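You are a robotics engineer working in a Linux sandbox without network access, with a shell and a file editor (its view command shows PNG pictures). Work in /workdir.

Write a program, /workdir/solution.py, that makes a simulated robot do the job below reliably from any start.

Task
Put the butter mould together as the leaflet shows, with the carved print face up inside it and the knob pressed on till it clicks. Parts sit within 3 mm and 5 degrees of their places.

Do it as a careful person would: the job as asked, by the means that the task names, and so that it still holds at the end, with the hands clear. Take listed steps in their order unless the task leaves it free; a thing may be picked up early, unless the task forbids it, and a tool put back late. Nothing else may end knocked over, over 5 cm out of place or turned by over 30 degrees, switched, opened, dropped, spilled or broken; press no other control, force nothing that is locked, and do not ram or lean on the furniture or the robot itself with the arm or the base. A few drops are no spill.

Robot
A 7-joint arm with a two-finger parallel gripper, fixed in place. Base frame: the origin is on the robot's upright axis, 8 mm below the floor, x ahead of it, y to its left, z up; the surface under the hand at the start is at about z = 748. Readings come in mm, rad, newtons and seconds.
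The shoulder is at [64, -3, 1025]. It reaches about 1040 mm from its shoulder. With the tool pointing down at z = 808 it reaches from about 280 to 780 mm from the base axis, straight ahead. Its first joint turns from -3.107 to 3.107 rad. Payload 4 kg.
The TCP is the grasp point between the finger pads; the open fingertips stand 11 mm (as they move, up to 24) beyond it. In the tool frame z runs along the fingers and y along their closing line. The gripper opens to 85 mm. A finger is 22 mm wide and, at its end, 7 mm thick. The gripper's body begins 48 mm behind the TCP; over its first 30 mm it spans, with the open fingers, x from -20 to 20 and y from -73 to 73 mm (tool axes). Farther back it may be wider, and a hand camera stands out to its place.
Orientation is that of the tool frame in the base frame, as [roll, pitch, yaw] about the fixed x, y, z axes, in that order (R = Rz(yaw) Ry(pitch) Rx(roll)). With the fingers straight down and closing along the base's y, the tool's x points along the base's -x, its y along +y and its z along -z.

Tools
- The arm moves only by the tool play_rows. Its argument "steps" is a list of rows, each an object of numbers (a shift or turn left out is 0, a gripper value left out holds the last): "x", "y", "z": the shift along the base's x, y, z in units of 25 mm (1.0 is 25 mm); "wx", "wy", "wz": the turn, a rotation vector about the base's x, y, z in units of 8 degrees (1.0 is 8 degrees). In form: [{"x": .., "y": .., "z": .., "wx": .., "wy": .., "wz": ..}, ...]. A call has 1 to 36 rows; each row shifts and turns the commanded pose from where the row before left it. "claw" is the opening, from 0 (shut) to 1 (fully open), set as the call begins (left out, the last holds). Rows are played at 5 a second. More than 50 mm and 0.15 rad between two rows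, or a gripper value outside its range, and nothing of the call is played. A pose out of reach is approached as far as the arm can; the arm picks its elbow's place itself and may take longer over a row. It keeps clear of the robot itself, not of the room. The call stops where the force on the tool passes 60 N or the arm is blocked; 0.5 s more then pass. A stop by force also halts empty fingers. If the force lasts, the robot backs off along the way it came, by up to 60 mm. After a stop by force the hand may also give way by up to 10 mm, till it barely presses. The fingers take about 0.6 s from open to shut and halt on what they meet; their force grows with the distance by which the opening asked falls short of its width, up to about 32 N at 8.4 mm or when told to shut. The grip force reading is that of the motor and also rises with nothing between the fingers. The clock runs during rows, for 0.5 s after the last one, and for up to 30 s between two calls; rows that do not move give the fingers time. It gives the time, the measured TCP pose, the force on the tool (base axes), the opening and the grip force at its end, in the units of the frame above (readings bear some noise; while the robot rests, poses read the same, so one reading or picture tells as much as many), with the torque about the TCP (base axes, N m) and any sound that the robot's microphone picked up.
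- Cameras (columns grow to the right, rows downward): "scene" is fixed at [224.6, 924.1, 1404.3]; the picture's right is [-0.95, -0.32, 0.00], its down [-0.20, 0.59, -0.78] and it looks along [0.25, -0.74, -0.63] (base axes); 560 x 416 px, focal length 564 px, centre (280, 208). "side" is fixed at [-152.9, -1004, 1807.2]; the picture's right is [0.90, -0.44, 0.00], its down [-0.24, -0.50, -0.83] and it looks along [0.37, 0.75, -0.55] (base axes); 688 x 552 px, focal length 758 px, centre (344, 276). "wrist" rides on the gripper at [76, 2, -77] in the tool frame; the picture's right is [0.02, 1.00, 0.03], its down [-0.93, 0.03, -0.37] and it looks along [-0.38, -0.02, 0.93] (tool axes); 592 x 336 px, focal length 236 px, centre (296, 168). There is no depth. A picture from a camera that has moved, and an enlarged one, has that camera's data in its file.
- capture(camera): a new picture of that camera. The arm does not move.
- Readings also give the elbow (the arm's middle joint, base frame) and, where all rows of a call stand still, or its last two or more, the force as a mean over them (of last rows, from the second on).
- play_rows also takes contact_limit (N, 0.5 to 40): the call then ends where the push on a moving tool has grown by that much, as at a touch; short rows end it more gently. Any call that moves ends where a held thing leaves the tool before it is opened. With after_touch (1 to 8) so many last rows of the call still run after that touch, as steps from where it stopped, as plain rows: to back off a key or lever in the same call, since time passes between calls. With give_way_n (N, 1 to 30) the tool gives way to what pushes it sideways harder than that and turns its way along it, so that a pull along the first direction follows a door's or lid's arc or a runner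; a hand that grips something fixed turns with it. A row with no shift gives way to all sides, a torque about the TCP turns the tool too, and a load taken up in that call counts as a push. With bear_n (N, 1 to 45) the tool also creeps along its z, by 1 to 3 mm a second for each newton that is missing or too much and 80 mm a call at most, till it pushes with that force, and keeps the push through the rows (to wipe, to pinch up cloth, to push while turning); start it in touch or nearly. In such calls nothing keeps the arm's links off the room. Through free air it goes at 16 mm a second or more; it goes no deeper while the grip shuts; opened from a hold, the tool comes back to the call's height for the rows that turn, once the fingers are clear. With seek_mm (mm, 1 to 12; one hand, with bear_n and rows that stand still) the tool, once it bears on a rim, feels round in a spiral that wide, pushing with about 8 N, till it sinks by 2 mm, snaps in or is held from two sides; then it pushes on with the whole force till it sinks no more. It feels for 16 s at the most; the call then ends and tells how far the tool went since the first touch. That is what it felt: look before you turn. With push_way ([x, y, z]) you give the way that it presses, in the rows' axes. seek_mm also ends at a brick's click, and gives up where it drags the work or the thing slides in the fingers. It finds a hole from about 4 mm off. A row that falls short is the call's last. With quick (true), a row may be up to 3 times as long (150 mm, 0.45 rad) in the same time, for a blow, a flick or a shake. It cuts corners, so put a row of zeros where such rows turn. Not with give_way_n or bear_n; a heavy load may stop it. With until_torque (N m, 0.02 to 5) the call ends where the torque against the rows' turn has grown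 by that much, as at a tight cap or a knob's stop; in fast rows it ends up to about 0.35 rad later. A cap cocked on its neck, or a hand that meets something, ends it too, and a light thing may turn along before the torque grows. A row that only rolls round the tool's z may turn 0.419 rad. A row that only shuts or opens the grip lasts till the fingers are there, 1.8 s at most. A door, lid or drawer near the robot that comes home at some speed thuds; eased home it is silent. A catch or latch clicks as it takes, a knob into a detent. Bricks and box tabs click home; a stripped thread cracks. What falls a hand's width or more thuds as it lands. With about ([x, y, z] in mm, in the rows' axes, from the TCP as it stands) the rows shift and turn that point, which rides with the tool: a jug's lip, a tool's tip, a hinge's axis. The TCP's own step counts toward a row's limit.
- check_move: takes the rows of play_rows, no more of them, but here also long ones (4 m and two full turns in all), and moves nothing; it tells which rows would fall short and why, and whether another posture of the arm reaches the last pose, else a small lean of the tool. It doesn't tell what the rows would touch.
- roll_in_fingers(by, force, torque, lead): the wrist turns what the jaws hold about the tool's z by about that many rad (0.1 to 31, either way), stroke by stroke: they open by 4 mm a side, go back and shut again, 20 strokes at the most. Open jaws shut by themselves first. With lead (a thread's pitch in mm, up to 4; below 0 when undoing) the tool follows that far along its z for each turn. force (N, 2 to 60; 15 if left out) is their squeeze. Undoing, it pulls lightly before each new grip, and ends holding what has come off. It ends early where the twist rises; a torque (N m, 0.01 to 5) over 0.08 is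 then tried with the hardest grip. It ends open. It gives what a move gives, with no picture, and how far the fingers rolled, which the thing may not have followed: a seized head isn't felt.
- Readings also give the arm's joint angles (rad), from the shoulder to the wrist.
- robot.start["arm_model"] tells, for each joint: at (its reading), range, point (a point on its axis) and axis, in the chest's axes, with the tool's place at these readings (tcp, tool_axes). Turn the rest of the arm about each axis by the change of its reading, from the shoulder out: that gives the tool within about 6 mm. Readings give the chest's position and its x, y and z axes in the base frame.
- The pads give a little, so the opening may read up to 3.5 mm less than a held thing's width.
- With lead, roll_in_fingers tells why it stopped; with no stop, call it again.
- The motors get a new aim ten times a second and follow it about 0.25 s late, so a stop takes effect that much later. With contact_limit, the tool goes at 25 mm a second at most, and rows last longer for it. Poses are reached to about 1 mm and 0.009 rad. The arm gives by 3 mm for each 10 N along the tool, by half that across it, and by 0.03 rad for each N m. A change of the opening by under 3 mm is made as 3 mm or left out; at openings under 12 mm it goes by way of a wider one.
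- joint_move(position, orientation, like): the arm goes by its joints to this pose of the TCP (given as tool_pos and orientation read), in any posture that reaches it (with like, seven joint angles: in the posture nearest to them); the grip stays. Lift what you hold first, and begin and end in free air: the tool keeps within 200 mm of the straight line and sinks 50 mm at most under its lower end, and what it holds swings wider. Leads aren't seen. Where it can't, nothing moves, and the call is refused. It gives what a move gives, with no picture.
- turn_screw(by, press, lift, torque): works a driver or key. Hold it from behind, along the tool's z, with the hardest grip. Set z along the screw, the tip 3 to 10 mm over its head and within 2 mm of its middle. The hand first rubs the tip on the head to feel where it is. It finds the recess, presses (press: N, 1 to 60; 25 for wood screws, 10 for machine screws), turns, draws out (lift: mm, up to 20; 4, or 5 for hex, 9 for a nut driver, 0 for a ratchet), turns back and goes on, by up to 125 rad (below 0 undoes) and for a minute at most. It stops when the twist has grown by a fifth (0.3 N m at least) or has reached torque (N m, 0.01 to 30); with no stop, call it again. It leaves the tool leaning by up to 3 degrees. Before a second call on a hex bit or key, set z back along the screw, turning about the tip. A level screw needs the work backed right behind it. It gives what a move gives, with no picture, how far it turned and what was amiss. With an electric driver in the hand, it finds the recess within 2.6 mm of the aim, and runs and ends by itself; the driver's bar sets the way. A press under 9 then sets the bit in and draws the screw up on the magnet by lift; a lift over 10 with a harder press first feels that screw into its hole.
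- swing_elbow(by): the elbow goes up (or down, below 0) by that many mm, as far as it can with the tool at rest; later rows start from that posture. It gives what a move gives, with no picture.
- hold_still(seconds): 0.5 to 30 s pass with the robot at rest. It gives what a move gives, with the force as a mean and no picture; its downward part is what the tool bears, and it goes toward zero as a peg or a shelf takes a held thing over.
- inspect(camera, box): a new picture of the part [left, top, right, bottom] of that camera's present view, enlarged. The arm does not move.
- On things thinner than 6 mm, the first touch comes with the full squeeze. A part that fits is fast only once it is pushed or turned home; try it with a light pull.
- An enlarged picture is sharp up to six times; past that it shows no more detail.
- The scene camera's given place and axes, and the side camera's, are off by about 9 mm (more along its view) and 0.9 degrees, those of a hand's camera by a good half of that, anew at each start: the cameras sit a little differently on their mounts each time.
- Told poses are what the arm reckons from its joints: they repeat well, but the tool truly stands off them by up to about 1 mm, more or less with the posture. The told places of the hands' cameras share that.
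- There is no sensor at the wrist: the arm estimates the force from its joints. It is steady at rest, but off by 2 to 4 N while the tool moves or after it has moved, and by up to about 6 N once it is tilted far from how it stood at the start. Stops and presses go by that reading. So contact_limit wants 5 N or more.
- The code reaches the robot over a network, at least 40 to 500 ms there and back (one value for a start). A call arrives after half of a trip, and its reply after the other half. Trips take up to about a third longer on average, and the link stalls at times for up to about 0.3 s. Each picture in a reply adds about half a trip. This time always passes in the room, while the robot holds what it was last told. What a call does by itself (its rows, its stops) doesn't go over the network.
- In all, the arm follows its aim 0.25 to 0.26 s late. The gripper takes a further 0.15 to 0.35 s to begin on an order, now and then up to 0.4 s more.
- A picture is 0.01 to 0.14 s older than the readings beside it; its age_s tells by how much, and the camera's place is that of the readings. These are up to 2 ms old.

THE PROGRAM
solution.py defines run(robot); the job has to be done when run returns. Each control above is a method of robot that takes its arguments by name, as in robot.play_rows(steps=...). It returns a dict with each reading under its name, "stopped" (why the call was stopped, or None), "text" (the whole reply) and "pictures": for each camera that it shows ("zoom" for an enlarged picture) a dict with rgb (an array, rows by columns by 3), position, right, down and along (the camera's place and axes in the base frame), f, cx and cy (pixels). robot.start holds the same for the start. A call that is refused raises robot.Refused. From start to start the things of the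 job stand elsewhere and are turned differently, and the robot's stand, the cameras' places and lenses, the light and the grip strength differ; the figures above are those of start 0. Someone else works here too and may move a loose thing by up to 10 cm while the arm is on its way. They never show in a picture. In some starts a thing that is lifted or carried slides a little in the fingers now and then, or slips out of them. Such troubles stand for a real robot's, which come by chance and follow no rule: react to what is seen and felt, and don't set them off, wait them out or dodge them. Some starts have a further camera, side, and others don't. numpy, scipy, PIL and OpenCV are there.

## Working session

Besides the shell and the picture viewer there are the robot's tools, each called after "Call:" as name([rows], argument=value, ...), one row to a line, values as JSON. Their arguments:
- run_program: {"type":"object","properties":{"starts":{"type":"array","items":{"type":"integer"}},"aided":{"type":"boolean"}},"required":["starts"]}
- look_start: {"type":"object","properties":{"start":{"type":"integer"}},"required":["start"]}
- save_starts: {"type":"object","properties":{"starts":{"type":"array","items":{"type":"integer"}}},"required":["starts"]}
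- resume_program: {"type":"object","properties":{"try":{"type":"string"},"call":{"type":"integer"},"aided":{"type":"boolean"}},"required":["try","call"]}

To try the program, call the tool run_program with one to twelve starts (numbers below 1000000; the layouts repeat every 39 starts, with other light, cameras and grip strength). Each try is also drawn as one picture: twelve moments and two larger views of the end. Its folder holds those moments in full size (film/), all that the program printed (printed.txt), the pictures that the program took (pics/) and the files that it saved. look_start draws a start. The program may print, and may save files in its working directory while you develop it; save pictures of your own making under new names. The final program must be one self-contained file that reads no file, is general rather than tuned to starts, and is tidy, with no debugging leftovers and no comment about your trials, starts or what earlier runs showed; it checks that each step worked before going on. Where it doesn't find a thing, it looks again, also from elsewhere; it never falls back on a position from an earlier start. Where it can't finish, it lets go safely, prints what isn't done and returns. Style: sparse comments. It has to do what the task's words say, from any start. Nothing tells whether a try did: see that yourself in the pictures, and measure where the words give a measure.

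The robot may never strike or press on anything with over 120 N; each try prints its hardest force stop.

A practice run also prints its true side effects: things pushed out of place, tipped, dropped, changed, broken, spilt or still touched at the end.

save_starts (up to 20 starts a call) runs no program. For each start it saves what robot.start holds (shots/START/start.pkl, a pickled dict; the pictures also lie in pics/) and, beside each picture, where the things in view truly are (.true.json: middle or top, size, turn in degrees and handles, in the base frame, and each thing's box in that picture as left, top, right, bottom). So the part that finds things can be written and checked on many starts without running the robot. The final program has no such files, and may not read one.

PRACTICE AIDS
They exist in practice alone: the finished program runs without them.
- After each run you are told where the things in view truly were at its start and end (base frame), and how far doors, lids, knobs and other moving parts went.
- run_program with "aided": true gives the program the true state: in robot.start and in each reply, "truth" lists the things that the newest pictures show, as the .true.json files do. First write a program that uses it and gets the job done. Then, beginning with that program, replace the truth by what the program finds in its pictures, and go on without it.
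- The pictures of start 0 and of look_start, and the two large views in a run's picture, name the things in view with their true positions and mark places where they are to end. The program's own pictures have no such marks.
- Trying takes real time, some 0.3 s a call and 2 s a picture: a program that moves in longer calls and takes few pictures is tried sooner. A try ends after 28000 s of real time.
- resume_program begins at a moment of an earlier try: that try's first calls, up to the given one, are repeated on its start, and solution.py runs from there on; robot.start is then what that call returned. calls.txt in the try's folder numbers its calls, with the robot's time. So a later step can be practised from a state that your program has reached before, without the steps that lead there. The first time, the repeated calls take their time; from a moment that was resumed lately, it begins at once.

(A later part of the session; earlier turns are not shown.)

```bash
cd /workdir && cat src/e_arm.py src/f_plan.py
```

```text
# ---------------------------------------------------------------- the arm

SHOULDER, UPPER_ARM, FOREARM, WRIST_BACK = np.array([60.0, 0.0, 1025.0]), 420.8, 314.4, 309.5
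ARM_REACH, ARM_FOLD = 731.0, 262.0
FULL_OPENING = 85.0
DOWN = spin(X, np.pi)


def fingertip(opening):
    """How far the fingertips stand beyond the TCP."""
    return 11 + 0.93 * (np.sqrt(57.15 ** 2 - (opening / 2 - 4.9) ** 2) - 43)


@functools.lru_cache(None)
def fingers(opening):
    y, tip = opening / 2, fingertip(opening)
    finger = [np.vstack([box((-11, 11), (y, y + 7), (tip,)), box((-11, 11), (y, y + 14), (tip - 24, tip - 38))]),
              np.vstack([box((-14, 14), (y + 4, y + 19), (tip - 36,)), box((-20, 20), (y + 2, y + 32), (tip - 52,)),
                         box((-20, 20), (8, max(y + 28, 64)), (-68, -85))])]
    return Shape(finger + [f * (1, -1, 1) for f in finger], spacing=50.0)


WRIST = Shape([box((-26, 26), (-40, 40), (-90, -63)), box((-56, 0), (-16, 16), (-135, -78)),
               np.vstack([43 * ring(12) - z * Z for z in (90, 330)])], spacing=50.0)
CAMERA = Shape([box((55, 104), (-22, 22), (-110, -69)), box((30, 80), (-48, 48), (-175, -125))], spacing=50.0)
LINK = Shape([np.vstack([56 * ring(12) + z * Z for z in (-50, 50 + FOREARM)])], spacing=50.0)


def robot_body(T, opening, elbow):
    """The hand and the arm's links as parts."""
    links = [(elbow, wrist_place(T) + SHOULDER), (elbow, SHOULDER), (SHOULDER, elbow)]
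    return [Part("fingers", T, fingers(2 * round(min(opening, 86) / 2))), Part("wrist", T, WRIST), Part("camera", T, CAMERA)] \
        + [Part("link", pose(a, swing(Z, b - a)), LINK) for a, b in links]


def wrist_place(T):
    return T[..., :3, 3] - WRIST_BACK * T[..., :3, 2] - SHOULDER


def stretch(T):
    return norm(wrist_place(T))


def wrist_angles(T):
    """The last three joints' angles at this tool pose (or stack of poses) with the elbow up."""
    out = wrist_place(T)
    bend = np.arccos(np.clip((norm(out) ** 2 - UPPER_ARM ** 2 - FOREARM ** 2) / (2 * UPPER_ARM * FOREARM), -1, 1))
    pitch = bend + np.arctan2(norm(out[..., :2]), out[..., 2]) \
        - np.arctan2(FOREARM * np.sin(bend), UPPER_ARM + FOREARM * np.cos(bend))
    ahead = unit(out * (1, 1, 0))
    along, side = np.sin(pitch)[..., None] * ahead + np.cos(pitch)[..., None] * Z, np.cross(Z, ahead)
    x, y, z = ((along * T[..., :3, k]).sum(-1) for k in range(3))
    twist = np.arctan2(-(side * T[..., :3, 2]).sum(-1), (np.cross(side, along) * T[..., :3, 2]).sum(-1))
    return twist, np.arccos(np.clip(z, -1, 1)), np.arctan2(y, x)


def wrist_roll(T):
    """How far the hand is rolled from having its camera face away from the robot."""
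    out = wrist_place(T)
    level = np.arctan2(T[..., 1, 0] + T[..., 0, 1], T[..., 0, 0] - T[..., 1, 1])
    return wrap(level - np.arctan2(out[..., 1], out[..., 0]))


def upright(T):
    """T turned the shortest way till its z points straight down."""
    return moved(T, np.r_[0, 0, 0, swing(T[:3, 2], -Z)])


def leaned_into_reach(T, about=None, spare=0.0):
    """T leaned about a point, as little as keeps the wrist in reach and the elbow ahead of the shoulder."""
    about = T[:3, 3] if about is None else about
    axis = unit(np.cross(about - SHOULDER, Z))
    for _ in range(120):
        highest_elbow = UPPER_ARM * unit(Z + (0.1 + 0.004 * spare) * unit(wrist_place(T) * (1, 1, 0)))
        if ARM_FOLD + spare <= stretch(T) <= ARM_REACH - spare and norm(wrist_place(T) - highest_elbow) > FOREARM:
            break
        T = pose(about, axis * np.sign(stretch(T) - 680) * 0.5 * DEG) @ pose(-about) @ T
    return T


def line(start, goal, pace=35.0):
    d = offset(start, goal)
    n = int(max(norm(d[:3]) / pace, norm(d[3:]) / 0.12)) + 1
    return [moved(start, d * (i + 1) / n) for i in range(n)]


class Arm:
    """The robot, with the pose that it was last told to take (aim) and the one that it has (T)."""

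    def __init__(self, robot):
        self.robot, self.joint_errors, self.clicked = robot, np.zeros(7), False
        self.note(robot.start)
        self.aim = self.T

    def note(self, reply):
        self.told = pose(reply["tool_pos"], Rotation.from_euler("xyz", reply["orientation"]).as_rotvec())
        self.opening, self.joints, self.elbow = reply["opening"], reply["joint angles"], np.array(reply["elbow"])
        self.stopped, self.text = reply["stopped"], reply["text"]
        self.clicked |= any(sound in str(reply.get("heard")) for sound in ("snap", "click"))
        model, link, self.screws = self.robot.start["arm_model"], pose(reply["chest position"]), np.zeros((7, 6))
        for i, (point, axis) in enumerate(zip(np.array(model["point"]), np.array(model["axis"]))):
            self.screws[i] = np.r_[np.cross(apply(link, point), link[:3, :3] @ axis), link[:3, :3] @ axis]
            link = link @ pose(point, axis * (self.joints[i] - model["at"][i])) @ pose(-point)

    @property
    def T(self):
        return small(self.joint_errors @ self.screws) @ self.told

    def follow(self, path, rest=1, opening=None, **options):
        """Move through the poses; tells whether the arm got to their end."""
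        path = [self.aim] + path
        rows = [dict(zip(("x", "y", "z", "wx", "wy", "wz"), map(float, offset(a, b) / np.repeat((25, 8 * DEG), 3))))
                for a, b in zip(path, path[1:])] + [{}] * rest
        if opening is not None:
            options["claw"] = float(np.clip(opening / FULL_OPENING, 0, 1))
        for i in range(0, len(rows), 36):
            self.note(self.robot.play_rows(steps=rows[i:i + 36], **options))
            short = "out of reach" in self.text
            if self.stopped or short:
                break
        self.aim = path[-1]
        if self.stopped and len(path) > 1:
            self.aim = min((T for a, b in zip(path, path[1:]) for T in [a] + line(a, b, 1.0)), key=self.miss)
            self.aim = shifted(self.aim, (self.T[2, 3] - self.aim[2, 3]) * Z)
        if short or self.miss(self.aim) > 8:
            self.aim = self.T
        return not self.stopped and self.miss(path[-1]) < 8

    def miss(self, T):
        return np.dot(gap(T, self.T), (1, 100))

    def go(self, goal, pace=35.0, **options):
        return self.follow(line(self.aim, goal, pace), **options)

    def rise(self, by, pace=15.0, **options):
        self.go(leaned_into_reach(shifted(self.aim, by * Z)), pace, **options)
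        self.aim = self.T

    def claw(self, opening, rest=3):
        self.follow([], rest, opening)

    def route(self, goal, lift):
        """Up, across and down to the goal; lift(T) tells by how much a pose is too low."""
        a, b = self.aim, goal
        turn = wrap(heading(upright(b)) - heading(upright(a)))
        roll = self.joints[6] + self.joints[4] * np.cos(self.joints[5])
        turn += 2 * np.pi * round((wrist_roll(b) - roll - turn) / (2 * np.pi))
        lean_a, lean_b = offset(upright(a), a)[3:], offset(upright(b), b)[3:]
        shift = b[:3, 3] - a[:3, 3]
        n = int(max(norm(shift[:2]) / 30, (abs(turn) + norm(lean_b - lean_a)) / 0.12)) + 1
        across = [moved(moved(upright(a), np.r_[shift * s, 0, 0, turn * s]), np.r_[0, 0, 0, lean_a + (lean_b - lean_a) * s])
                  for s in np.arange(n + 1) / n]
        heights = maximum_filter1d([max(T[2, 3] + lift(T), min(a[2, 3], b[2, 3])) for T in across], 3)
        heights = np.minimum(np.maximum.accumulate(heights), np.maximum.accumulate(heights[::-1])[::-1])
        across = [shifted(T, (z - T[2, 3]) * Z) for T, z in zip(across, heights)]
        path = [leaned_into_reach(T) for T in line(a, across[0]) + across[1:] + line(across[-1], b)[:-1]] + [b]
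        return [T for p, q in zip([a] + path, path) if max(gap(p, q)) > 1e-6 for T in line(p, q, 42.0)]

    def regain_posture(self, T):
        """Go to T by the joints, with the elbow up and the shoulder facing the work."""
        out = wrist_place(T)
        like = [np.arctan2(out[1], out[0]), 0.5, 0, 1.4, 0, 1.2, np.clip(wrist_roll(T), -2.9, 2.9)]
        self.note(self.robot.joint_move(position=T[:3, 3].tolist(), like=[float(q) for q in like],
                                        orientation=Rotation.from_matrix(T[:3, :3]).as_euler("xyz").tolist()))
        self.aim = T if self.miss(T) < 8 else self.T

    def raise_elbow(self):
        if abs(self.joints[2]) > 0.5:
            self.note(self.robot.swing_elbow(by=150))


class Camera:
    """The hand's camera or a fixed one, with the correction (fix) of its told pose."""

    def __init__(self, arm, name):
        picture = arm.robot.start["pictures"][name]
        self.arm, self.name, self.fix = arm, name, np.eye(4)
        self.focal, self.frame = picture["f"], np.array(np.shape(picture["rgb"])[1::-1])
        self.mount = inv(self.carrier) @ camera_pose(picture)

    @property
    def carrier(self):
        return self.arm.T if self.name == "wrist" else np.eye(4)

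    def view(self, points=None, margin=10.0, screens=()):
        """A new picture, enlarged round the points if that shows them better."""
        arm, picture = self.arm, None
        if points is not None:
            local = apply(inv(self.carrier @ self.mount @ self.fix), points)
            depth = np.maximum(local[:, 2:], 20)
            uv, pad = self.frame / 2 + self.focal * local[:, :2] / depth, self.focal * margin / depth
            lo, hi = np.clip((uv - pad).min(0), 0, self.frame), np.clip((uv + pad).max(0), 0, self.frame)
            share = max(((hi - lo) / self.frame).max(), 1 / 6)
            if share < 0.9:
                half = share * self.frame / 2
                centre = np.clip((lo + hi) / 2, half, self.frame - half)
                frame = [int(v) for v in np.round(np.r_[centre - half, centre + half])]
                picture = arm.robot.inspect(camera=self.name, box=frame)["pictures"]["zoom"]
        picture = picture or arm.robot.capture(camera=self.name)["pictures"][self.name]
        body = robot_body(arm.T, arm.opening, arm.elbow)
        if self.name != "wrist":
            return View(picture, self.fix, body, 0.7)
        fix = inv(arm.told @ self.mount) @ arm.T @ self.mount @ self.fix
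        return View(picture, fix, body[:2] + list(screens), screws=arm.screws)

    def viewpoint(self, target, distance, yaw, lean=0.0, rise=8 * DEG):
        """A tool pose whose camera has the target a little above the middle of its picture."""
        T = spin(Z, yaw) @ spin(Y, -lean) @ DOWN
        T = shifted(T, target - apply(T @ self.mount, distance * np.array([0, -np.sin(rise), np.cos(rise)])))
        out = (T[:3, 3] - SHOULDER) * (1, 1, 0)
        return leaned_into_reach(shifted(T, unit(out) * max(0, 300 - norm(out))), target, 20.0)


# ---------------------------------------------------------------- choosing grasps

PLAY, STAND_OFF = 14.0, 70.0
HOP = 4.0

# tool: where the hand goes, in the part's frame; square: the same once the part lies flat against the pads.
Grasp = collections.namedtuple("Grasp", "cost tool square width opening")


@functools.lru_cache(None)
def hand_points(width, play=PLAY):
    """Points on the fingers, gripping and parted, and points on the rest of the hand and on its way in."""
    tips = np.vstack([fingers(o).skin(9.0) for o in (width, min(FULL_OPENING, width + play))])
    near = tips[:, 2] > fingertip(width) - 42
    standing_off = np.vstack([fingers(FULL_OPENING).skin(22.0), CAMERA.corners]) - STAND_OFF * Z
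    return tips[near], np.vstack([tips[~near][::3], WRIST.skin(26.0), CAMERA.skin(22.0), standing_off])


def contact(shape, tools, width, give=1.5):
    """The area over which both pads touch the shape at each tool pose, and its centre."""
    pad = box(np.arange(-10, 11, 4.0), (0,), fingertip(width) - np.arange(1.5, 36, 3.0))
    touch = np.all([shape.distance(spread(tools, pad + s * (width / 2 - give) * Y).reshape(-1, 3)) < 0
                    for s in (-1, 1)], axis=0).reshape(len(tools), -1)
    return 12.0 * touch.sum(1), (spread(tools, pad) * touch[..., None]).sum(1) / np.maximum(touch.sum(1), 1)[:, None]


@functools.lru_cache(None)
def grasps(kind):
    """The tool poses (in the part's frame) that hold a part, their widths, and how poor each hold is."""
    shape, found = SHAPES[kind], []
    weight = shape.core.mean(0)
    for axis, width, points in JAWS[kind]:
        square = np.eye(4)
        square[:3, 1:3] = np.c_[axis, X if axis[2] else -Z]
        square[:3, 0] = np.cross(*square[:3, 1:3].T)
        turns = [square @ spin(Y, a * DEG) for a in np.arange(0, 360, 7.5)]
        reaches = [pose((depth - fingertip(width)) * Z) for depth in np.arange(-9.5, 28, 3.0)]
        tools = np.array([pose(p) @ R @ D for p in points for R in turns for D in reaches])
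        area, centre = contact(shape, tools, width)
        cost = 120 / np.maximum(area, 1) + (norm(centre - weight) / 45) ** 2
        body = hand_points(width)[1]
        body = body[norm(body) < 2 * shape.radius + 40]
        for T, c in zip(tools[area >= 90], cost[area >= 90]):
            found += [(G, width, c) for G in (T, T @ HALF_TURN) if shape.distance(apply(G, body)).min() > 4]
    return tuple(np.array(column) for column in zip(*found))


class Relief:
    """The height of whatever stands on the table, on a millimetre grid."""
    CORNER, SIZE = np.array([-200, -900]), np.array([1400, 2000])

    def __init__(self, table, parts):
        self.table, self.height, self.grown = table, np.full(self.SIZE[::-1], table, np.float32), {}
        for part in parts:
            for solid, faces in zip(part.shape.solids, part.shape.faces):
                cells = self.cells(apply(part.T, solid))
                lo, hi = cells.min(0), cells.max(0) + 1
                inside = cv2.fillConvexPoly(np.zeros((hi - lo)[::-1], np.uint8), cv2.convexHull(cells - lo), 1)
                x, y = np.meshgrid(*(np.arange(a, b) for a, b in zip(lo + self.CORNER, hi + self.CORNER)))
                top = np.min([-(a * x + b * y + d) / c for a, b, c, d in faces @ inv(part.T) if c > 0.2], axis=0)
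                patch = self.height[lo[1]:hi[1], lo[0]:hi[0]]
                np.maximum(patch, np.minimum(top, apply(part.T, solid)[:, 2].max()), out=patch, where=inside > 0)

    def cells(self, points):
        return np.clip(np.round(points[..., :2] - self.CORNER), 0, self.SIZE - 1).astype(np.int32)

    def under(self, points):
        cells = self.cells(points)
        return self.height[cells[..., 1], cells[..., 0]]

    def headroom(self, points, margin):
        """How far the points stay above everything within the margin of them."""
        if margin not in self.grown:
            form = cv2.MORPH_ELLIPSE if margin < 10 else cv2.MORPH_RECT
            self.grown[margin] = cv2.dilate(self.height, cv2.getStructuringElement(form, (2 * margin + 1,) * 2))
        cells = self.cells(points)
        return (points[..., 2] - self.grown[margin][cells[..., 1], cells[..., 0]]).min(-1)

    def room(self, top, points):
        """The distance from each point to the nearest thing, or to the rim of the table's top."""
        free = cv2.fillConvexPoly(np.zeros(self.height.shape, np.uint8), cv2.convexHull(self.cells(top)), 1)
        cells = self.cells(points)
        return cv2.distanceTransform(free * (self.height < self.table + 1), cv2.DIST_L2, 5)[cells[..., 1], cells[..., 0]]

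    def stops(self, top, part):
        """Poses in which the part can rest at a few roomy spots in easy reach."""
        spots = spots_on(top, 20.0)
        room, out = self.room(top, spots), norm((spots - SHOULDER)[:, :2])
        merit = np.minimum(room, part.shape.radius + 60) - 0.3 * np.abs(out - 500) - 0.05 * norm(spots - part.middle) \
            - 0.3 * np.maximum(outside(top, spots) + 150, 0)
        chosen = []
        for i in np.argsort(-merit):
            if room[i] > 40 and 360 < out[i] < 680 and all(norm(spots[i] - s) > 120 for s in chosen):
                chosen.append(spots[i])
        ups = [Z] if part.kind == "plunger" else UPS[part.kind]
        Ts = np.reshape([resting(part.kind, up, a * DEG, at) for at in chosen[:4] for up in ups for a in range(0, 360, 30)], (-1, 4, 4))
        return Ts[self.room(top, spread(Ts, part.shape.skin(15.0))).min(1) > 15]


def effort(tools, widths, relief, spare=1.5, play=PLAY):
    """How awkward each tool pose is; infinite where the arm can't take it or the hand would hit something."""
    lean = np.arccos(np.clip(-tools[:, 2, 2], -1, 1))
    twist, bend, roll = wrist_angles(tools)
    far = np.maximum(stretch(tools), stretch(shifted(tools, 25 * Z)))
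    turned = np.maximum(np.abs(wrist_roll(tools)), np.abs(roll) * (bend > 0.4))
    fine = (lean < 70 * DEG) & (far < ARM_REACH - spare) & (stretch(tools) > ARM_FOLD + spare) & (bend < 1.95) \
        & (turned < 2.85 - 0.05 * spare) & ((np.abs(twist) < 2.0) | (bend < 0.3))
    for width in np.unique(widths[fine]):
        these = fine & (widths == width)
        tips, body = hand_points(width, play)
        fine[these] = (relief.headroom(spread(tools[these], tips), 2) > spare) \
            & (relief.headroom(spread(tools[these], body), 9) > 4 * spare)
    cost = (lean / 0.6) ** 2 + 0.04 * turned ** 2 + (np.maximum(far - 690, 0) / 60) ** 2 + 3 * np.maximum(0.35 - bend, 0)
    return np.where(fine, cost, np.inf)


class Plan:
    """Ways to bring a part to one of its seats, setting it down at the stops for new grips as needed."""

    def __init__(self, kind, seats, relief, stops=()):
        self.relief, (self.grips, self.widths, self.poor) = relief, grasps(kind)
        self.goals, self.seats = np.array([*seats, *stops]), len(seats)
        efforts = np.array([effort(T @ self.grips, self.widths, relief) for T in self.goals], np.float32)
        self.rest = np.where(np.arange(len(self.goals)) < self.seats, 0, np.inf)
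        for _ in range(4):
            self.onward = (efforts + self.rest[:, None]).min(0) + self.poor
            self.rest[self.seats:] = HOP + (efforts[self.seats:] + self.onward).min(1)

    def grasp(self, part, refused=()):
        """The best way to take the part. One at the end of the arm's reach is tipped towards the robot."""
        foot = np.r_[part.middle[:2], part.corners[:, 2].min()]
        ways = []
        for tip in (0, 3.5, 7) if norm((foot - SHOULDER)[:2]) > 680 else (0,):
            tools = pose(foot, unit(np.cross(foot - SHOULDER, Z)) * tip * DEG) @ pose(-foot) @ part.T @ self.grips
            play = PLAY + 2 * np.ptp(part.corners[:, 2]) * tip * DEG
            cost = effort(tools, self.widths, self.relief, play=round(play)) + self.onward + 0.25 * tip
            for tool in refused:
                cost[(np.abs(tools - tool) < (0.2, 0.2, 0.2, 20)).all((1, 2))] += 3
            i = cost.argmin()
            ways.append(Grasp(cost[i], inv(part.T) @ tools[i], self.grips[i], self.widths[i], self.widths[i] + play))
        return min(ways, key=lambda way: way.cost)

    def goal(self, grip, width):
        """The index of the best goal for the part as it is held, and the cost of the way from there."""
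        cost = effort(self.goals @ grip, np.full(len(self.goals), width), self.relief, -0.5) + self.rest
        return int(cost.argmin()), cost.min()
```

```bash
cd /workdir && cat src/g_bench.py
```

```text
# ---------------------------------------------------------------- keeping track of the table

TABLE = 745.0
STATIONS = [(450, -150), (680, -150), (700, 150), (640, 450), (440, 450), (460, 150)]
LENS = (8, 0.02, 0.002)
CLEARANCE = 24.0
SEATS = {kind: places for kind, places, _, _ in STEPS}


class Bench:
    """Where everything stands, and the moves and looks that keep this up to date."""

    def __init__(self, robot):
        self.arm = Arm(robot)
        self.eye, self.onlooker = Camera(self.arm, "wrist"), None
        self.table, self.top, self.base = TABLE, None, None
        self.placed, self.loose = [], []
        self.held, self.grip, self.width = None, None, None

    @property
    def mould(self):
        return [self.base] + self.placed if self.base else []

    @property
    def scene(self):
        return self.mould + self.loose

    def besides(self, part):
        return [p for p in self.scene if p is not part]

    def seat_of(self, part):
        """The part's nearest place on the base."""
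        seat = min((self.base.T @ place @ same for place in SEATS[part.kind] for same in SAME[part.kind]),
                   key=lambda T: np.dot(gap(T, part.T), (1, 50)))
        return seat @ spin(Z, heading(part.T) - heading(seat)) if part.kind == "knob" else seat

    def seated(self, part, high=0.0, within=2.8, askew=4.5 * DEG):
        """Whether the part is in its place, or no more than so high above it."""
        if part.kind not in SEATS:
            return False
        seat = self.seat_of(part)
        off = part.middle - part.at(seat).middle
        off[2] -= np.clip(off[2], 0, max(high, 3.5 * (part.kind == "knob")))
        return norm(off) < within and gap(seat, part.T)[1] < askew

    def sort(self, parts):
        self.placed = [p for p in parts if self.seated(p)]
        self.loose = [p for p in parts if p not in self.mould]
        for part in self.placed:
            part.T = self.seat_of(part)

    def load(self):
        """Points on the hand and on what it holds, in the tool's frame."""
        if self.held:
            return np.vstack([*hand_points(self.width, 0), apply(self.grip, self.held.shape.skin(15.0))])
        return np.vstack(hand_points(0, FULL_OPENING))

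    def lift(self):
        """A function that tells by how much a pose is too low. The empty hand goes high, a part low."""
        relief, load, floor = Relief(self.table, self.scene), self.load(), self.table + (0 if self.held else 125)

        def lacking(T):
            points = apply(T, load)
            return max(CLEARANCE - relief.headroom(points, 22), floor - points[:, 2].min())
        return lacking

    def travel(self, goal, **options):
        arm = self.arm
        there = arm.follow(arm.route(goal, self.lift()), 2, **options)
        dbg("travel", there, goal)
        self.check_hold()
        check(not arm.stopped, "the arm was stopped on its way")
        arm.raise_elbow()
        arm.aim = arm.T
        return there

    def check_hold(self):
        part = self.held
        if part and (abs(self.arm.opening - self.width) > 4.5 or "left the tool" in self.arm.text):
            self.held = None
            raise Mishap(f"the {part.kind} slipped out of the fingers")

    def mind_posture(self):
        arm = self.arm
        if abs(arm.joints[2]) > 0.9 or abs(arm.joints[4]) > 2 or min(arm.joints[1:6:2]) < 0:
            arm.rise(max(0.0, self.table + 260 - arm.T[2, 3]), 30.0)
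            arm.regain_posture(pose((480, 100, self.table + 260)) @ DOWN)
            dbg("posture", arm.joints)

    def look_from(self, viewpoint, opening, points=None):
        self.travel(leaned_into_reach(shifted(viewpoint, max(0, self.lift()(viewpoint)) * Z)), opening=opening)
        return self.eye.view(points, 20)

    def look_round(self, centre, stances, opening=FULL_OPENING, points=None):
        """Views of the centre from all sides; a stance is a yaw and a lean in degrees, and a distance."""
        bearing = np.arctan2(*(centre - SHOULDER)[1::-1])
        return [self.look_from(self.eye.viewpoint(centre, distance, bearing + yaw * DEG, lean * DEG), opening, points)
                for yaw, lean, distance in stances[::-1 if wrist_roll(self.arm.T) > 0 else 1]]

    def side_views(self, points, moving=None):
        """The fixed camera's view of the points, provided that it agrees with what is known to stand round them."""
        if not self.onlooker:
            return []
        view = self.onlooker.view(points, 50)
        agreement = align(view, self.besides(moving), (1.5, 0.001), (4, 3, 2, 1), [moving] if moving else [])
        dbg("low", "side view", agreement, 0.6)
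        return [view] if agreement > 0.45 else []

    def survey(self):
        """Look over the whole table, and again from other sides as long as something is missing."""
        for yaw in (0, 70 * DEG, -70 * DEG):
            self.mind_posture()
            views = [self.look_from(self.eye.viewpoint(np.r_[spot, self.table], 390, yaw, 20 * DEG, 2 * DEG), 0)
                     for spot in STATIONS[::1 if self.arm.T[1, 3] < 150 else -1]]
            dbg("keep", "survey")
            if self.base or self.find_base(views):
                self.review(views)
            if not missing(self.scene):
                break
        check(self.base, "the mould base isn't to be seen")
        self.onlooker = self.onlooker or self.calibrated(Camera(self.arm, "scene"))

    def find_base(self, views):
        """Find the base, then measure it and the errors of the camera and the joints together, from all round."""
        bases = [Part("base", T) for T in base_poses(views, self.table)]
        for base in bases:
            fit([base], views, slack=(15, 15, 15, 0, 0, 0.1), reaches=(12, 10, 8, 6, 4, 3, 2, 1.2), lens=LENS)
            for view in views:
                view.fix = self.eye.fix
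        base = best(bases)
        dbg("bases", [round(b.score, 2) for b in bases], base.middle)
        if base.score < 0.55:
            return False
        stances = [(-125, 20, 230), (-60, -10, 230), (0, 25, 200), (60, -10, 230), (125, 20, 230)]
        errors = fit([base], views + self.look_round(apply(base.T, BASE_TOP * Z), stances, 0, base.corners),
                     slack=(10, 10, 10, 0, 0, 0.1), reaches=(10, 10, 8, 8, 6, 4, 3, 2, 1.2, 0.7, 0.5), lens=LENS)
        dbg("cal", errors[:3], 1000 * errors[3:].round(4), base.score, base.middle)
        if base.score < FOUND:
            return False
        self.base, self.table = base, base.T[2, 3]
        self.eye.fix, self.arm.joint_errors = small(errors[:6]), errors[6:]
        self.arm.aim = self.arm.T
        self.top = table_top([Clues(view) for view in views], self.table)
        return True

    def calibrated(self, camera):
        """The fixed camera, corrected so that it shows the things where the hand's camera found them."""
        view, centre = View(self.arm.robot.start["pictures"][camera.name], np.eye(4)), self.base.middle
        shifts, clues = box(*[np.arange(-60, 61, 4.0)] * 2, (0,)) @ view.T[:3, :3].T, [Clues(view)]
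        shift = shifts[sum(rate(p.shape, poses(shifts, 0 * shifts) @ p.T, clues, 4) for p in self.scene).argmax()]
        view.fix = pose(turn=swing(*apply(inv(view.T), [centre + shift, centre])))
        align(view, self.scene, (15, 0.02), (8, 6, 4, 3, 2, 1.2))
        camera.fix = view.fix
        view = camera.view(self.base.corners, 50)
        agreement = align(view, self.scene, (5, 0.005), (3, 2, 1.2, 0.7, 0.5))
        camera.fix = view.fix
        dbg("onlooker", agreement, offset(np.eye(4), camera.fix))
        return camera if agreement > 0.55 else None

    def inspect_mould(self):
        centre, points = apply(self.base.T, 70 * Z), np.vstack([self.base.corners, apply(self.base.T, 165 * Z)])
        views = self.look_round(centre, [(yaw, -15, 290) for yaw in (-125, -45, 45, 125)], points=points)
        self.review(views, centre, 100)

    def review(self, views, centre=np.zeros(3), radius=np.inf):
        """Bring what is known round the centre up to date with the views, and search them for what is missing."""
        def completed(parts):
            return Search(views, parts, self.top, centre, radius).complete(sure) if missing(parts) else parts

        dbg("keep", "review", [(p.kind, p.T) for p in self.scene], self.top, centre, radius, self.eye.fix)
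        sure, earlier, doubted = 0.8 if self.loose else 0.66, self.scene[1:], []
        self.track_mould(views)
        self.loose = [p for p in completed(self.scene) if p not in self.mould]
        for part in earlier:
            if part.kind != "leaflet" and norm((part.corners - centre)[:, :2]).min() < radius:
                found = self.relocate(part, views)
                dbg("reviewed", part.kind, offset(part.T, found.T), found.score, found.shown)
                if found.shown > IN_SIGHT:
                    part.T, part.score = found.T if found.score > 0.55 else part.T, found.score
                    doubted += [part] * int(found.score < FOUND)
        parts = completed([p for p in self.scene if p not in doubted]) if doubted else self.scene
        for part in doubted:
            if part.score > 0.42 and part.kind in missing(parts) and overlap(part, parts) < 0.1:
                parts.append(part)
        self.sort(parts)
        dbg("known", len(self.placed), "placed; missing", missing(self.scene))

    def track_mould(self, views):
        def fitted(T):
            parts = [p.at(T @ inv(self.base.T) @ p.T) for p in self.mould]
            fit(parts, views, self.loose, (6, 6, 0.3, 0.0005, 0.0005, 0.05), reaches=(6, 4, 3, 2, 1.2, 0.7))
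            return parts

        found = fitted(self.base.T)
        if found[0].shown > 4 * IN_SIGHT and found[0].score < 0.55:
            found = max([found] + [fitted(T @ same) for T in base_poses(views, self.table) for same in SAME["base"]], key=joint_score)
        dbg("tracked", offset(self.base.T, found[0].T), found[0].score, found[0].shown)
        if found[0].shown > 4 * IN_SIGHT and found[0].score > 0.55:
            for part, copy in zip(self.mould, found):
                part.T = copy.T
        for view in views:
            align(view, self.scene)

    def relocate(self, part, views, guesses=()):
        """The part as the views show it, near where it is known to be."""
        if self.seated(part, 60, 6, 0.3):
            slack, span = (1, 1, 2, 0.025, 0.025, 0.015), [(0, 0, 0, -0.18, -0.18, 0), (0, 0, 30, 0.18, 0.18, 0)]
        else:
            tilt = 0.003 if np.abs(part.T[2, :3]).max() > np.cos(1 * DEG) else 0.015
            slack, span = (3, 3, 0.7, tilt, tilt, 0.04), np.outer((-1, 1), (15, 15, 0, 0, 0, 0.18))
        return refind(part, views, self.besides(part), pose(part.middle), slack, span, guesses, 0.8)
```

```bash
cd /workdir && cat src/h_job.py
```

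```text
# ---------------------------------------------------------------- the job

HOVER = 22.0
STAGES, PATIENCE = 70, 9
STROKES = [(2, 0), (-2, 0), (0, 1.6), (0, -1.6), (3.5, 0), (-3.5, 0), (-2, 2.6), (2, 2.6), (2, -2.6), (-2, -2.6)]


class Job(Bench):
    def __init__(self, robot):
        super().__init__(robot)
        self.mishaps, self.tried = collections.Counter(), []

    @property
    def convincing(self):
        """The score that a close look has to reach; less is asked once looks from all round have been taken too."""
        return max(0.58 - 0.08 * self.mishaps[len(self.placed)], 0.4)

    @property
    def carried(self):
        return self.held.at(self.arm.T @ self.grip)

    def settle(self, goal, grip=np.eye(4), within=0.4):
        """Small corrections till the tool, or what it holds, reads as being straight above the goal."""
        arm, before = self.arm, np.inf
        for _ in range(5):
            now = arm.T @ grip
            d = offset(now, goal) * (1, 1, 0, 1, 1, 1)
            d[3:] *= np.abs(d[3:]) > 0.005
            miss = max(norm(d[:3]), 60 * norm(d[3:]))
            if miss < within:
                break
            gain, before = 0.6 if miss < 0.75 * before else 0.9, miss
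            self.move(moved(now, gain * d) @ inv(now) @ arm.aim)
        dbg("settled", offset(goal, arm.T @ grip), _)

    def move(self, goal, pace=12.0):
        there = self.arm.go(goal, pace)
        dbg("travel", there, goal)
        self.check_hold()
        check(there, "the arm didn't get where it was sent")

    # taking

    def pick(self, part, grasp):
        """Take the part; False if a close look shows that the grasp has to be planned anew."""
        arm = self.arm
        self.tried.append(part.T @ grasp.tool)
        self.travel(leaned_into_reach(part.T @ grasp.tool @ pose(-STAND_OFF * Z)), opening=FULL_OPENING)
        views = [self.eye.view(part.corners, 20)] + self.side_views(part.corners, part)
        found = self.relocate(part, views, [part.turned(np.pi * Z)] * (part.kind == "side board"))
        dbg("look", part.kind, offset(part.T, found.T), found.score, "lean", gap(upright(arm.T), arm.T)[1] / DEG, grasp.cost)
        if found.score < self.convincing:
            raise Mishap(f"the {part.kind} isn't where it was", part.middle)
        change, part.T = np.dot(gap(part.T, found.T), (1, 50)), found.T
        if change > 8:
            self.tried.pop()
            return False
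        tool = part.T @ grasp.tool
        arm.claw(grasp.opening)
        there = any(arm.go(tool, 10.0, contact_limit=12) for _ in range(2))
        dbg("down", there, tool)
        check(there, f"the fingers didn't get round the {part.kind}")
        self.settle(tool, within=0.9)
        arm.claw(0, 4)
        dbg("shut", True, tool)
        check(abs(arm.opening - grasp.width) < 4.5, f"the fingers missed the {part.kind}")
        self.held, self.grip, self.width = part, inv(arm.T) @ part.T, grasp.width
        self.loose.remove(part)
        self.tried.clear()
        self.draw_in()
        arm.rise(28, 10.0, rest=2)
        seen = self.measure_grip([inv(grasp.square)])
        hold, planned = contact(part.shape, np.array([inv(self.grip), grasp.square]), self.width, 3.5)[0]
        if not seen or hold < min(0.55 * planned, 300):
            self.lower(part.T, 7)
            self.release()
            raise Mishap(f"the {part.kind} didn't lie well in the fingers", part.middle)
        return True

    def draw_in(self):
        """Bring a part that stood near the table's rim further in before it is raised."""
        corners, relief = self.carried.corners, Relief(self.table, self.scene)
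        load, shifts = apply(self.arm.T, self.load()) + 6 * Z, [0 * Z]
        for way in ring(24):
            shifts += itertools.takewhile(lambda shift: relief.headroom(load + shift, 18) > 3, np.outer(range(10, 200, 10), way))
        shift = min(shifts, key=lambda s: max(outside(self.top, corners + s).max(), -90) + 0.2 * norm(s))
        if norm(shift) > 15:
            dbg("draw in", shift, outside(self.top, corners).max(), outside(self.top, corners + shift).max())
            self.move(shifted(self.arm.aim, 6 * Z))
            self.move(shifted(self.arm.aim, shift), 20.0)

    def measure_grip(self, guesses=()):
        """See how the part lies in the fingers: it may have slid along the pads or turned about their closing line."""
        self.check_hold()
        part, tool = self.carried, self.arm.T
        views = [self.eye.view(part.corners, 12)] + self.side_views(part.corners, part)
        dbg("keep", "grip", part.kind, part.T, tool, self.eye.fix, self.onlooker and self.onlooker.fix, [(p.kind, p.T) for p in self.scene])
        slack = (2, 0.7, 2, 0.006, 0.03, 0.1 if part.kind in ("plunger", "knob") else 0.008)
        found = refind(part, views, self.scene, tool, slack, [(-21, 0, -12, 0, -0.9, 0), (21, 0, 42, 0, 0.9, 0)],
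                       [tool @ grip for grip in guesses])
        dbg("inhand", offset(self.grip, inv(tool) @ found.T), found.score, contact(part.shape, (inv(found.T) @ tool)[None], self.width, 3.5)[0])
        if found.score > self.convincing - 0.05:
            self.grip = inv(tool) @ found.T
        return found.score > self.convincing - 0.05

    # putting

    def lower(self, goal, force):
        """Lower the held part towards the goal till it bears on something; how far above the goal it stays."""
        arm = self.arm
        height = self.carried.T[2, 3] - goal[2, 3]
        for _ in range(6):
            arm.go(shifted(arm.aim, (goal[2, 3] - 3 - (arm.aim @ self.grip)[2, 3]) * Z), 4.0, contact_limit=force)
            dbg("lower", True, goal @ inv(self.grip))
            self.check_hold()
            height, before = self.carried.T[2, 3] - goal[2, 3], height
            if height < 1.0 or before - height < 0.7:
                break
        return height

    def release(self):
        part, self.held = self.held, None
        part.T = self.arm.T @ self.grip
        self.loose.append(part)
        self.withdraw(self.width + 9)

    def withdraw(self, opening):
        arm = self.arm
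        arm.claw(opening, 4)
        arm.go(leaned_into_reach(arm.aim @ pose(-STAND_OFF * Z)), 15.0)
        arm.claw(FULL_OPENING)

    def set_down(self, goal):
        part = self.held
        check(self.travel(leaned_into_reach(shifted(goal, 30 * Z) @ inv(self.grip))), "the arm didn't reach a free spot")
        if self.measure_grip():
            self.move(shifted(goal, 8 * Z) @ inv(self.grip))
            self.settle(goal, self.grip)
        self.lower(goal, 7)
        self.release()
        part.T = shifted(goal, (part.middle - part.at(goal).middle) * (1, 1, 0))

    def put_aside(self):
        plan = self.plan_aside(self.carried)
        goal, cost = plan.goal(inv(self.grip), self.width)
        check(np.isfinite(cost), f"there is no room to put the {self.held.kind} aside")
        self.set_down(plan.goals[goal])

    def let_go(self):
        """Lower the held part onto whatever is under it and open the fingers."""
        part = self.carried
        self.lower(shifted(part.T, (self.table - part.corners[:, 2].min()) * Z), 7)
        self.release()

    def locate_mould(self, guides):
        """The base's pose as the parts that guide the next one show it."""
        mates = [p for p in self.mould if p.kind in guides]
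        views = [self.eye.view(np.vstack([p.corners for p in mates]), screens=[self.carried])]
        copies = [p.at(p.T) for p in self.mould]
        fit(copies, views, self.loose, (3, 3, 0.4, 0.001, 0.001, 0.025), reaches=(4, 3, 2, 1.2, 0.7, 0.5))
        rough, near = copies[0].T, [c for c in copies if c.kind in guides]
        place = inv(near[0].T) @ rough
        fit(near, views, copies + self.loose, (2, 2, 0.7, 0.002, 0.002, 0.015), reaches=(2, 1.5, 1, 0.7, 0.5, 0.4))
        dbg("mould", offset(self.base.T, rough), joint_score(copies), offset(rough, near[0].T @ place), joint_score(near))
        check(joint_score(near) > self.convincing - 0.05, "the mould isn't as it was")
        return near[0].T @ place

    def insert(self, place, depth, guides):
        """Put the held part into its place on the base and let it go there."""
        arm, part = self.arm, self.held
        arm.clicked = False
        self.travel(leaned_into_reach(shifted(self.base.T @ place, (depth + HOVER) * Z) @ inv(self.grip)))
        for _ in range(3):
            check(self.measure_grip(), f"the {part.kind} can't be made out in the fingers")
            seat = self.locate_mould(guides) @ place
            self.move(shifted(seat, (depth + 4) * Z) @ inv(self.grip))
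            self.settle(seat, self.grip)
            if self.work_in(seat):
                self.release()
                return self.confirm(part)
            arm.rise(seat[2, 3] + depth + HOVER - self.carried.T[2, 3], 8.0, rest=2)
        raise Mishap(f"the {part.kind} doesn't go into its place")

    def work_in(self, seat):
        """Lower the part into its seat, easing it over a rim that it catches on; tells whether it got home."""
        home = 4.0 if self.held.kind == "knob" else 1.8
        for _ in range(4):
            if self.lower(seat, 12) < home:
                return True
            expected = self.carried
            self.measure_grip()
            if norm(self.carried.corners - expected.corners).max() > 2.5:
                self.arm.rise(5)
                self.settle(seat, self.grip, 0.8)
            elif not self.rub_in(seat):
                break
        return False

    def rub_in(self, seat):
        """Bear lightly on a part that has caught on a rim and move it to and fro; tells whether it sank."""
        arm = self.arm
        centre, height = shifted(arm.aim, (arm.T[2, 3] - arm.aim[2, 3] - 2.5) * Z), arm.T[2, 3]
        for x, y in STROKES:
            arm.go(shifted(centre, seat[:3, :3] @ (x, y, 0)), 1.5)
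            dbg("rub %s %s" % (x, y), True, seat @ inv(self.grip))
            self.check_hold()
            if height - arm.T[2, 3] > 1.6 or arm.stopped:
                break
        return height - arm.T[2, 3] > 1.6

    def confirm(self, part):
        """Count the part as placed if the cameras show it in its place."""
        part.T = self.seat_of(part)
        views = [self.eye.view(part.corners, 35)]
        fit(self.mould, views, self.loose, (3, 3, 0.1, 0.0002, 0.0002, 0.025))
        found = self.relocate(part, views + self.side_views(part.corners, part))
        dbg("placed", part.kind, offset(part.T, found.T), found.score)
        check(found.score > FOUND and self.seated(found), f"it isn't clear that the {part.kind} is in its place")
        self.sort(self.scene)

    # pressing

    def touch(self, part, point):
        """Set the shut fingertips on a point of the part."""
        arm = self.arm
        tools = np.array([leaned_into_reach(pose(point, a * DEG * Z) @ DOWN @ pose(-fingertip(0) * Z), point, 15)
                          for a in range(0, 360, 15)])
        cost = effort(tools, np.zeros(len(tools)), Relief(self.table, self.besides(part)), play=0)
        cost += [0.1 * gap(arm.T, T)[1] for T in tools]
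        check(np.isfinite(cost.min()), f"the fingers can't get at the {part.kind}")
        tool = tools[cost.argmin()]
        self.travel(shifted(tool, 30 * Z), opening=0)
        self.move(shifted(tool, 10 * Z))
        self.settle(tool, within=0.9)
        arm.go(shifted(arm.aim, -13 * Z), 4.0, contact_limit=8)
        dbg("touch", True, tool)

    def press_home(self, part):
        """Press a part that has stuck on its way in, at its higher end."""
        reach = 0 if part.shape.turned else 0.4 * part.shape.hi[0]
        seat = part.at(self.seat_of(part))
        ends = apply(part.T, part.shape.middle + np.outer((0, -reach, reach), X)
                     + np.sign(part.T[2, 2]) * (part.shape.hi - part.shape.middle) * Z)
        self.touch(part, ends[(ends[:, 2] + (0.5, 0, 0)).argmax()])
        self.arm.go(shifted(self.arm.aim, (seat.middle[2] - part.middle[2] - 4) * Z), 4.0, contact_limit=12)
        dbg("pressed", True, self.arm.aim)
        self.arm.rise(STAND_OFF)
        self.arm.claw(FULL_OPENING)
        self.confirm(part)

    def press_knob(self):
        """Press on the knob with the shut fingertips till it clicks."""
        arm, knob = self.arm, next(p for p in self.placed if p.kind == "knob")
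        self.touch(knob, apply(knob.T, KNOB_TOP * Z))
        for force in (25, 45):
            if not arm.clicked:
                arm.follow([], 12, bear_n=force, push_way=[0, 0, -1])
                dbg("press", True, arm.aim)
        arm.aim = arm.T
        if not arm.clicked:
            arm.go(shifted(arm.aim, -3.5 * Z), 1.0, rest=4)
            dbg("harder", True, arm.aim)
        arm.rise(55)
        check(arm.clicked, "the knob didn't click")

    # the steps

    def plan(self, part, seats, roomy):
        relief = Relief(self.table, self.besides(part))
        return Plan(part.kind, seats, relief, relief.stops(self.top, part) if roomy else ())

    def plan_aside(self, part):
        relief = Relief(self.table, self.besides(part))
        stops = relief.stops(self.top, part)
        check(len(stops), f"there is no room to put the {part.kind} aside")
        return Plan(part.kind, stops, relief)

    def on_base(self, part):
        points = apply(inv(self.base.T) @ part.T, part.shape.core)
        return part.kind in SEATS and ((np.abs(points[:, :2]) < (110, 70)).all(1) & (points[:, 2] > SLOT_FLOOR)).any()

    def advance(self, kind, places, depth, guides):
        """One stage of bringing a part of this kind to a free place: take it, and set it down or put it in."""
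        taken = [p.middle for p in self.placed if p.kind == kind]
        places = [place @ same for place in places for same in SAME[kind]
                  if all(norm(apply(self.base.T @ place, SHAPES[kind].middle) - m) > 10 for m in taken)]
        seats = [self.base.T @ place for place in places]
        strays = sorted(filter(self.on_base, self.loose), key=lambda p: p.middle[2])
        parts = strays[-1:] or [p for p in self.loose if p.kind == kind]
        part = parts[0]
        if part.kind == kind and self.seated(part, depth - 3, 4, 0.25) and self.mishaps[len(self.placed)] % 3:
            return self.press_home(part)
        if part.kind != kind:
            grasp = self.plan_aside(part).grasp(part, self.tried[:-1])
        else:
            for roomy in (False, True):
                grasp, part = min(((self.plan(p, seats, roomy).grasp(p, self.tried[:-1]), p) for p in parts),
                                  key=lambda way: way[0].cost)
                if grasp.cost < HOP + 1:
                    break
        check(np.isfinite(grasp.cost), f"there is no way to take the {part.kind}")
        if not self.pick(part, grasp):
            return
        if part.kind != kind:
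            return self.put_aside()
        for roomy in (False, True):
            plan = self.plan(part, seats, roomy)
            goal, cost = plan.goal(inv(self.grip), self.width)
            if cost < HOP + 1:
                break
        dbg("goal", goal, len(seats), cost, plan.goals[goal][2, :3], plan.goals[goal][:3, 3])
        if not np.isfinite(cost):
            self.put_aside()
        elif goal < len(seats):
            self.insert(places[goal], depth, guides)
        else:
            self.set_down(plan.goals[goal])

    def steps_left(self):
        return [step for step in STEPS if sum(p.kind == step[0] for p in self.placed) < len(step[1])]

    def free_hand(self):
        if self.held:
            try:
                self.put_aside()
            except Mishap:
                if self.held:
                    self.let_go()
                raise
        else:
            self.withdraw(self.arm.opening + 10 * (self.arm.opening > 3))

    def recover(self, where):
        """Empty the hand and find out how things stand now, beginning where the trouble was."""
        self.free_hand()
        self.mind_posture()
        if self.base:
            centre = np.r_[where[:2], self.table + 30]
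            at_mould = norm((centre - self.base.middle)[:2]) < 100 and not missing(self.scene)
            if at_mould:
                self.inspect_mould()
            if missing(self.scene) or not at_mould:
                self.review(self.look_round(centre, [(yaw, -10, 330) for yaw in (-125, -45, 45, 125)]), centre, 170)
        if missing(self.scene):
            self.survey()

    def assemble(self):
        """Work through the steps, looking again after each mishap; returns why it had to stop short, if it did."""
        trouble, inspected = None, False
        for _ in range(STAGES):
            try:
                if trouble is not None:
                    self.recover(trouble)
                elif not self.base:
                    self.survey()
                trouble, left = None, self.steps_left()
                if left and all(p.kind != left[0][0] for p in self.loose):
                    return f"the {left[0][0]} is nowhere to be seen"
                if left:
                    self.advance(*left[0])
                elif not self.arm.clicked:
                    self.press_knob()
                elif not inspected:
                    self.inspect_mould()
                    inspected = True
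                else:
                    return None
            except (Mishap, self.arm.robot.Refused) as mishap:
                print(f"Looking again: {mishap.args[0]}.")
                dbg("MISHAP")
                trouble = mishap.args[1] if isinstance(mishap, Mishap) and mishap.args[1:] else self.arm.T[:3, 3]
                self.mishaps[len(self.placed)] += 1
                if self.mishaps[len(self.placed)] > PATIENCE:
                    return mishap.args[0]
        return "it took too many tries"

    def stand_back(self):
        try:
            if self.held:
                self.free_hand()
        except Mishap as mishap:
            print(f"While letting go: {mishap.args[0]}.")
        self.withdraw(self.arm.opening + 10)
        self.arm.rise(max(0.0, self.table + 250 - self.arm.T[2, 3]), 30.0)


def run(robot):
    job = Job(robot)
    dbg("job", job)
    reason = job.assemble()
    job.stand_back()
    if reason:
        undone = [f"placing the {step[0]}" for step in job.steps_left()] + ["pressing the knob on"] * (not job.arm.clicked)
        print(f"Stopped because {reason}. Not done: {', '.join(undone) or 'the last check'}.")
    else:
        print("The butter mould is assembled and the knob has clicked.")
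```

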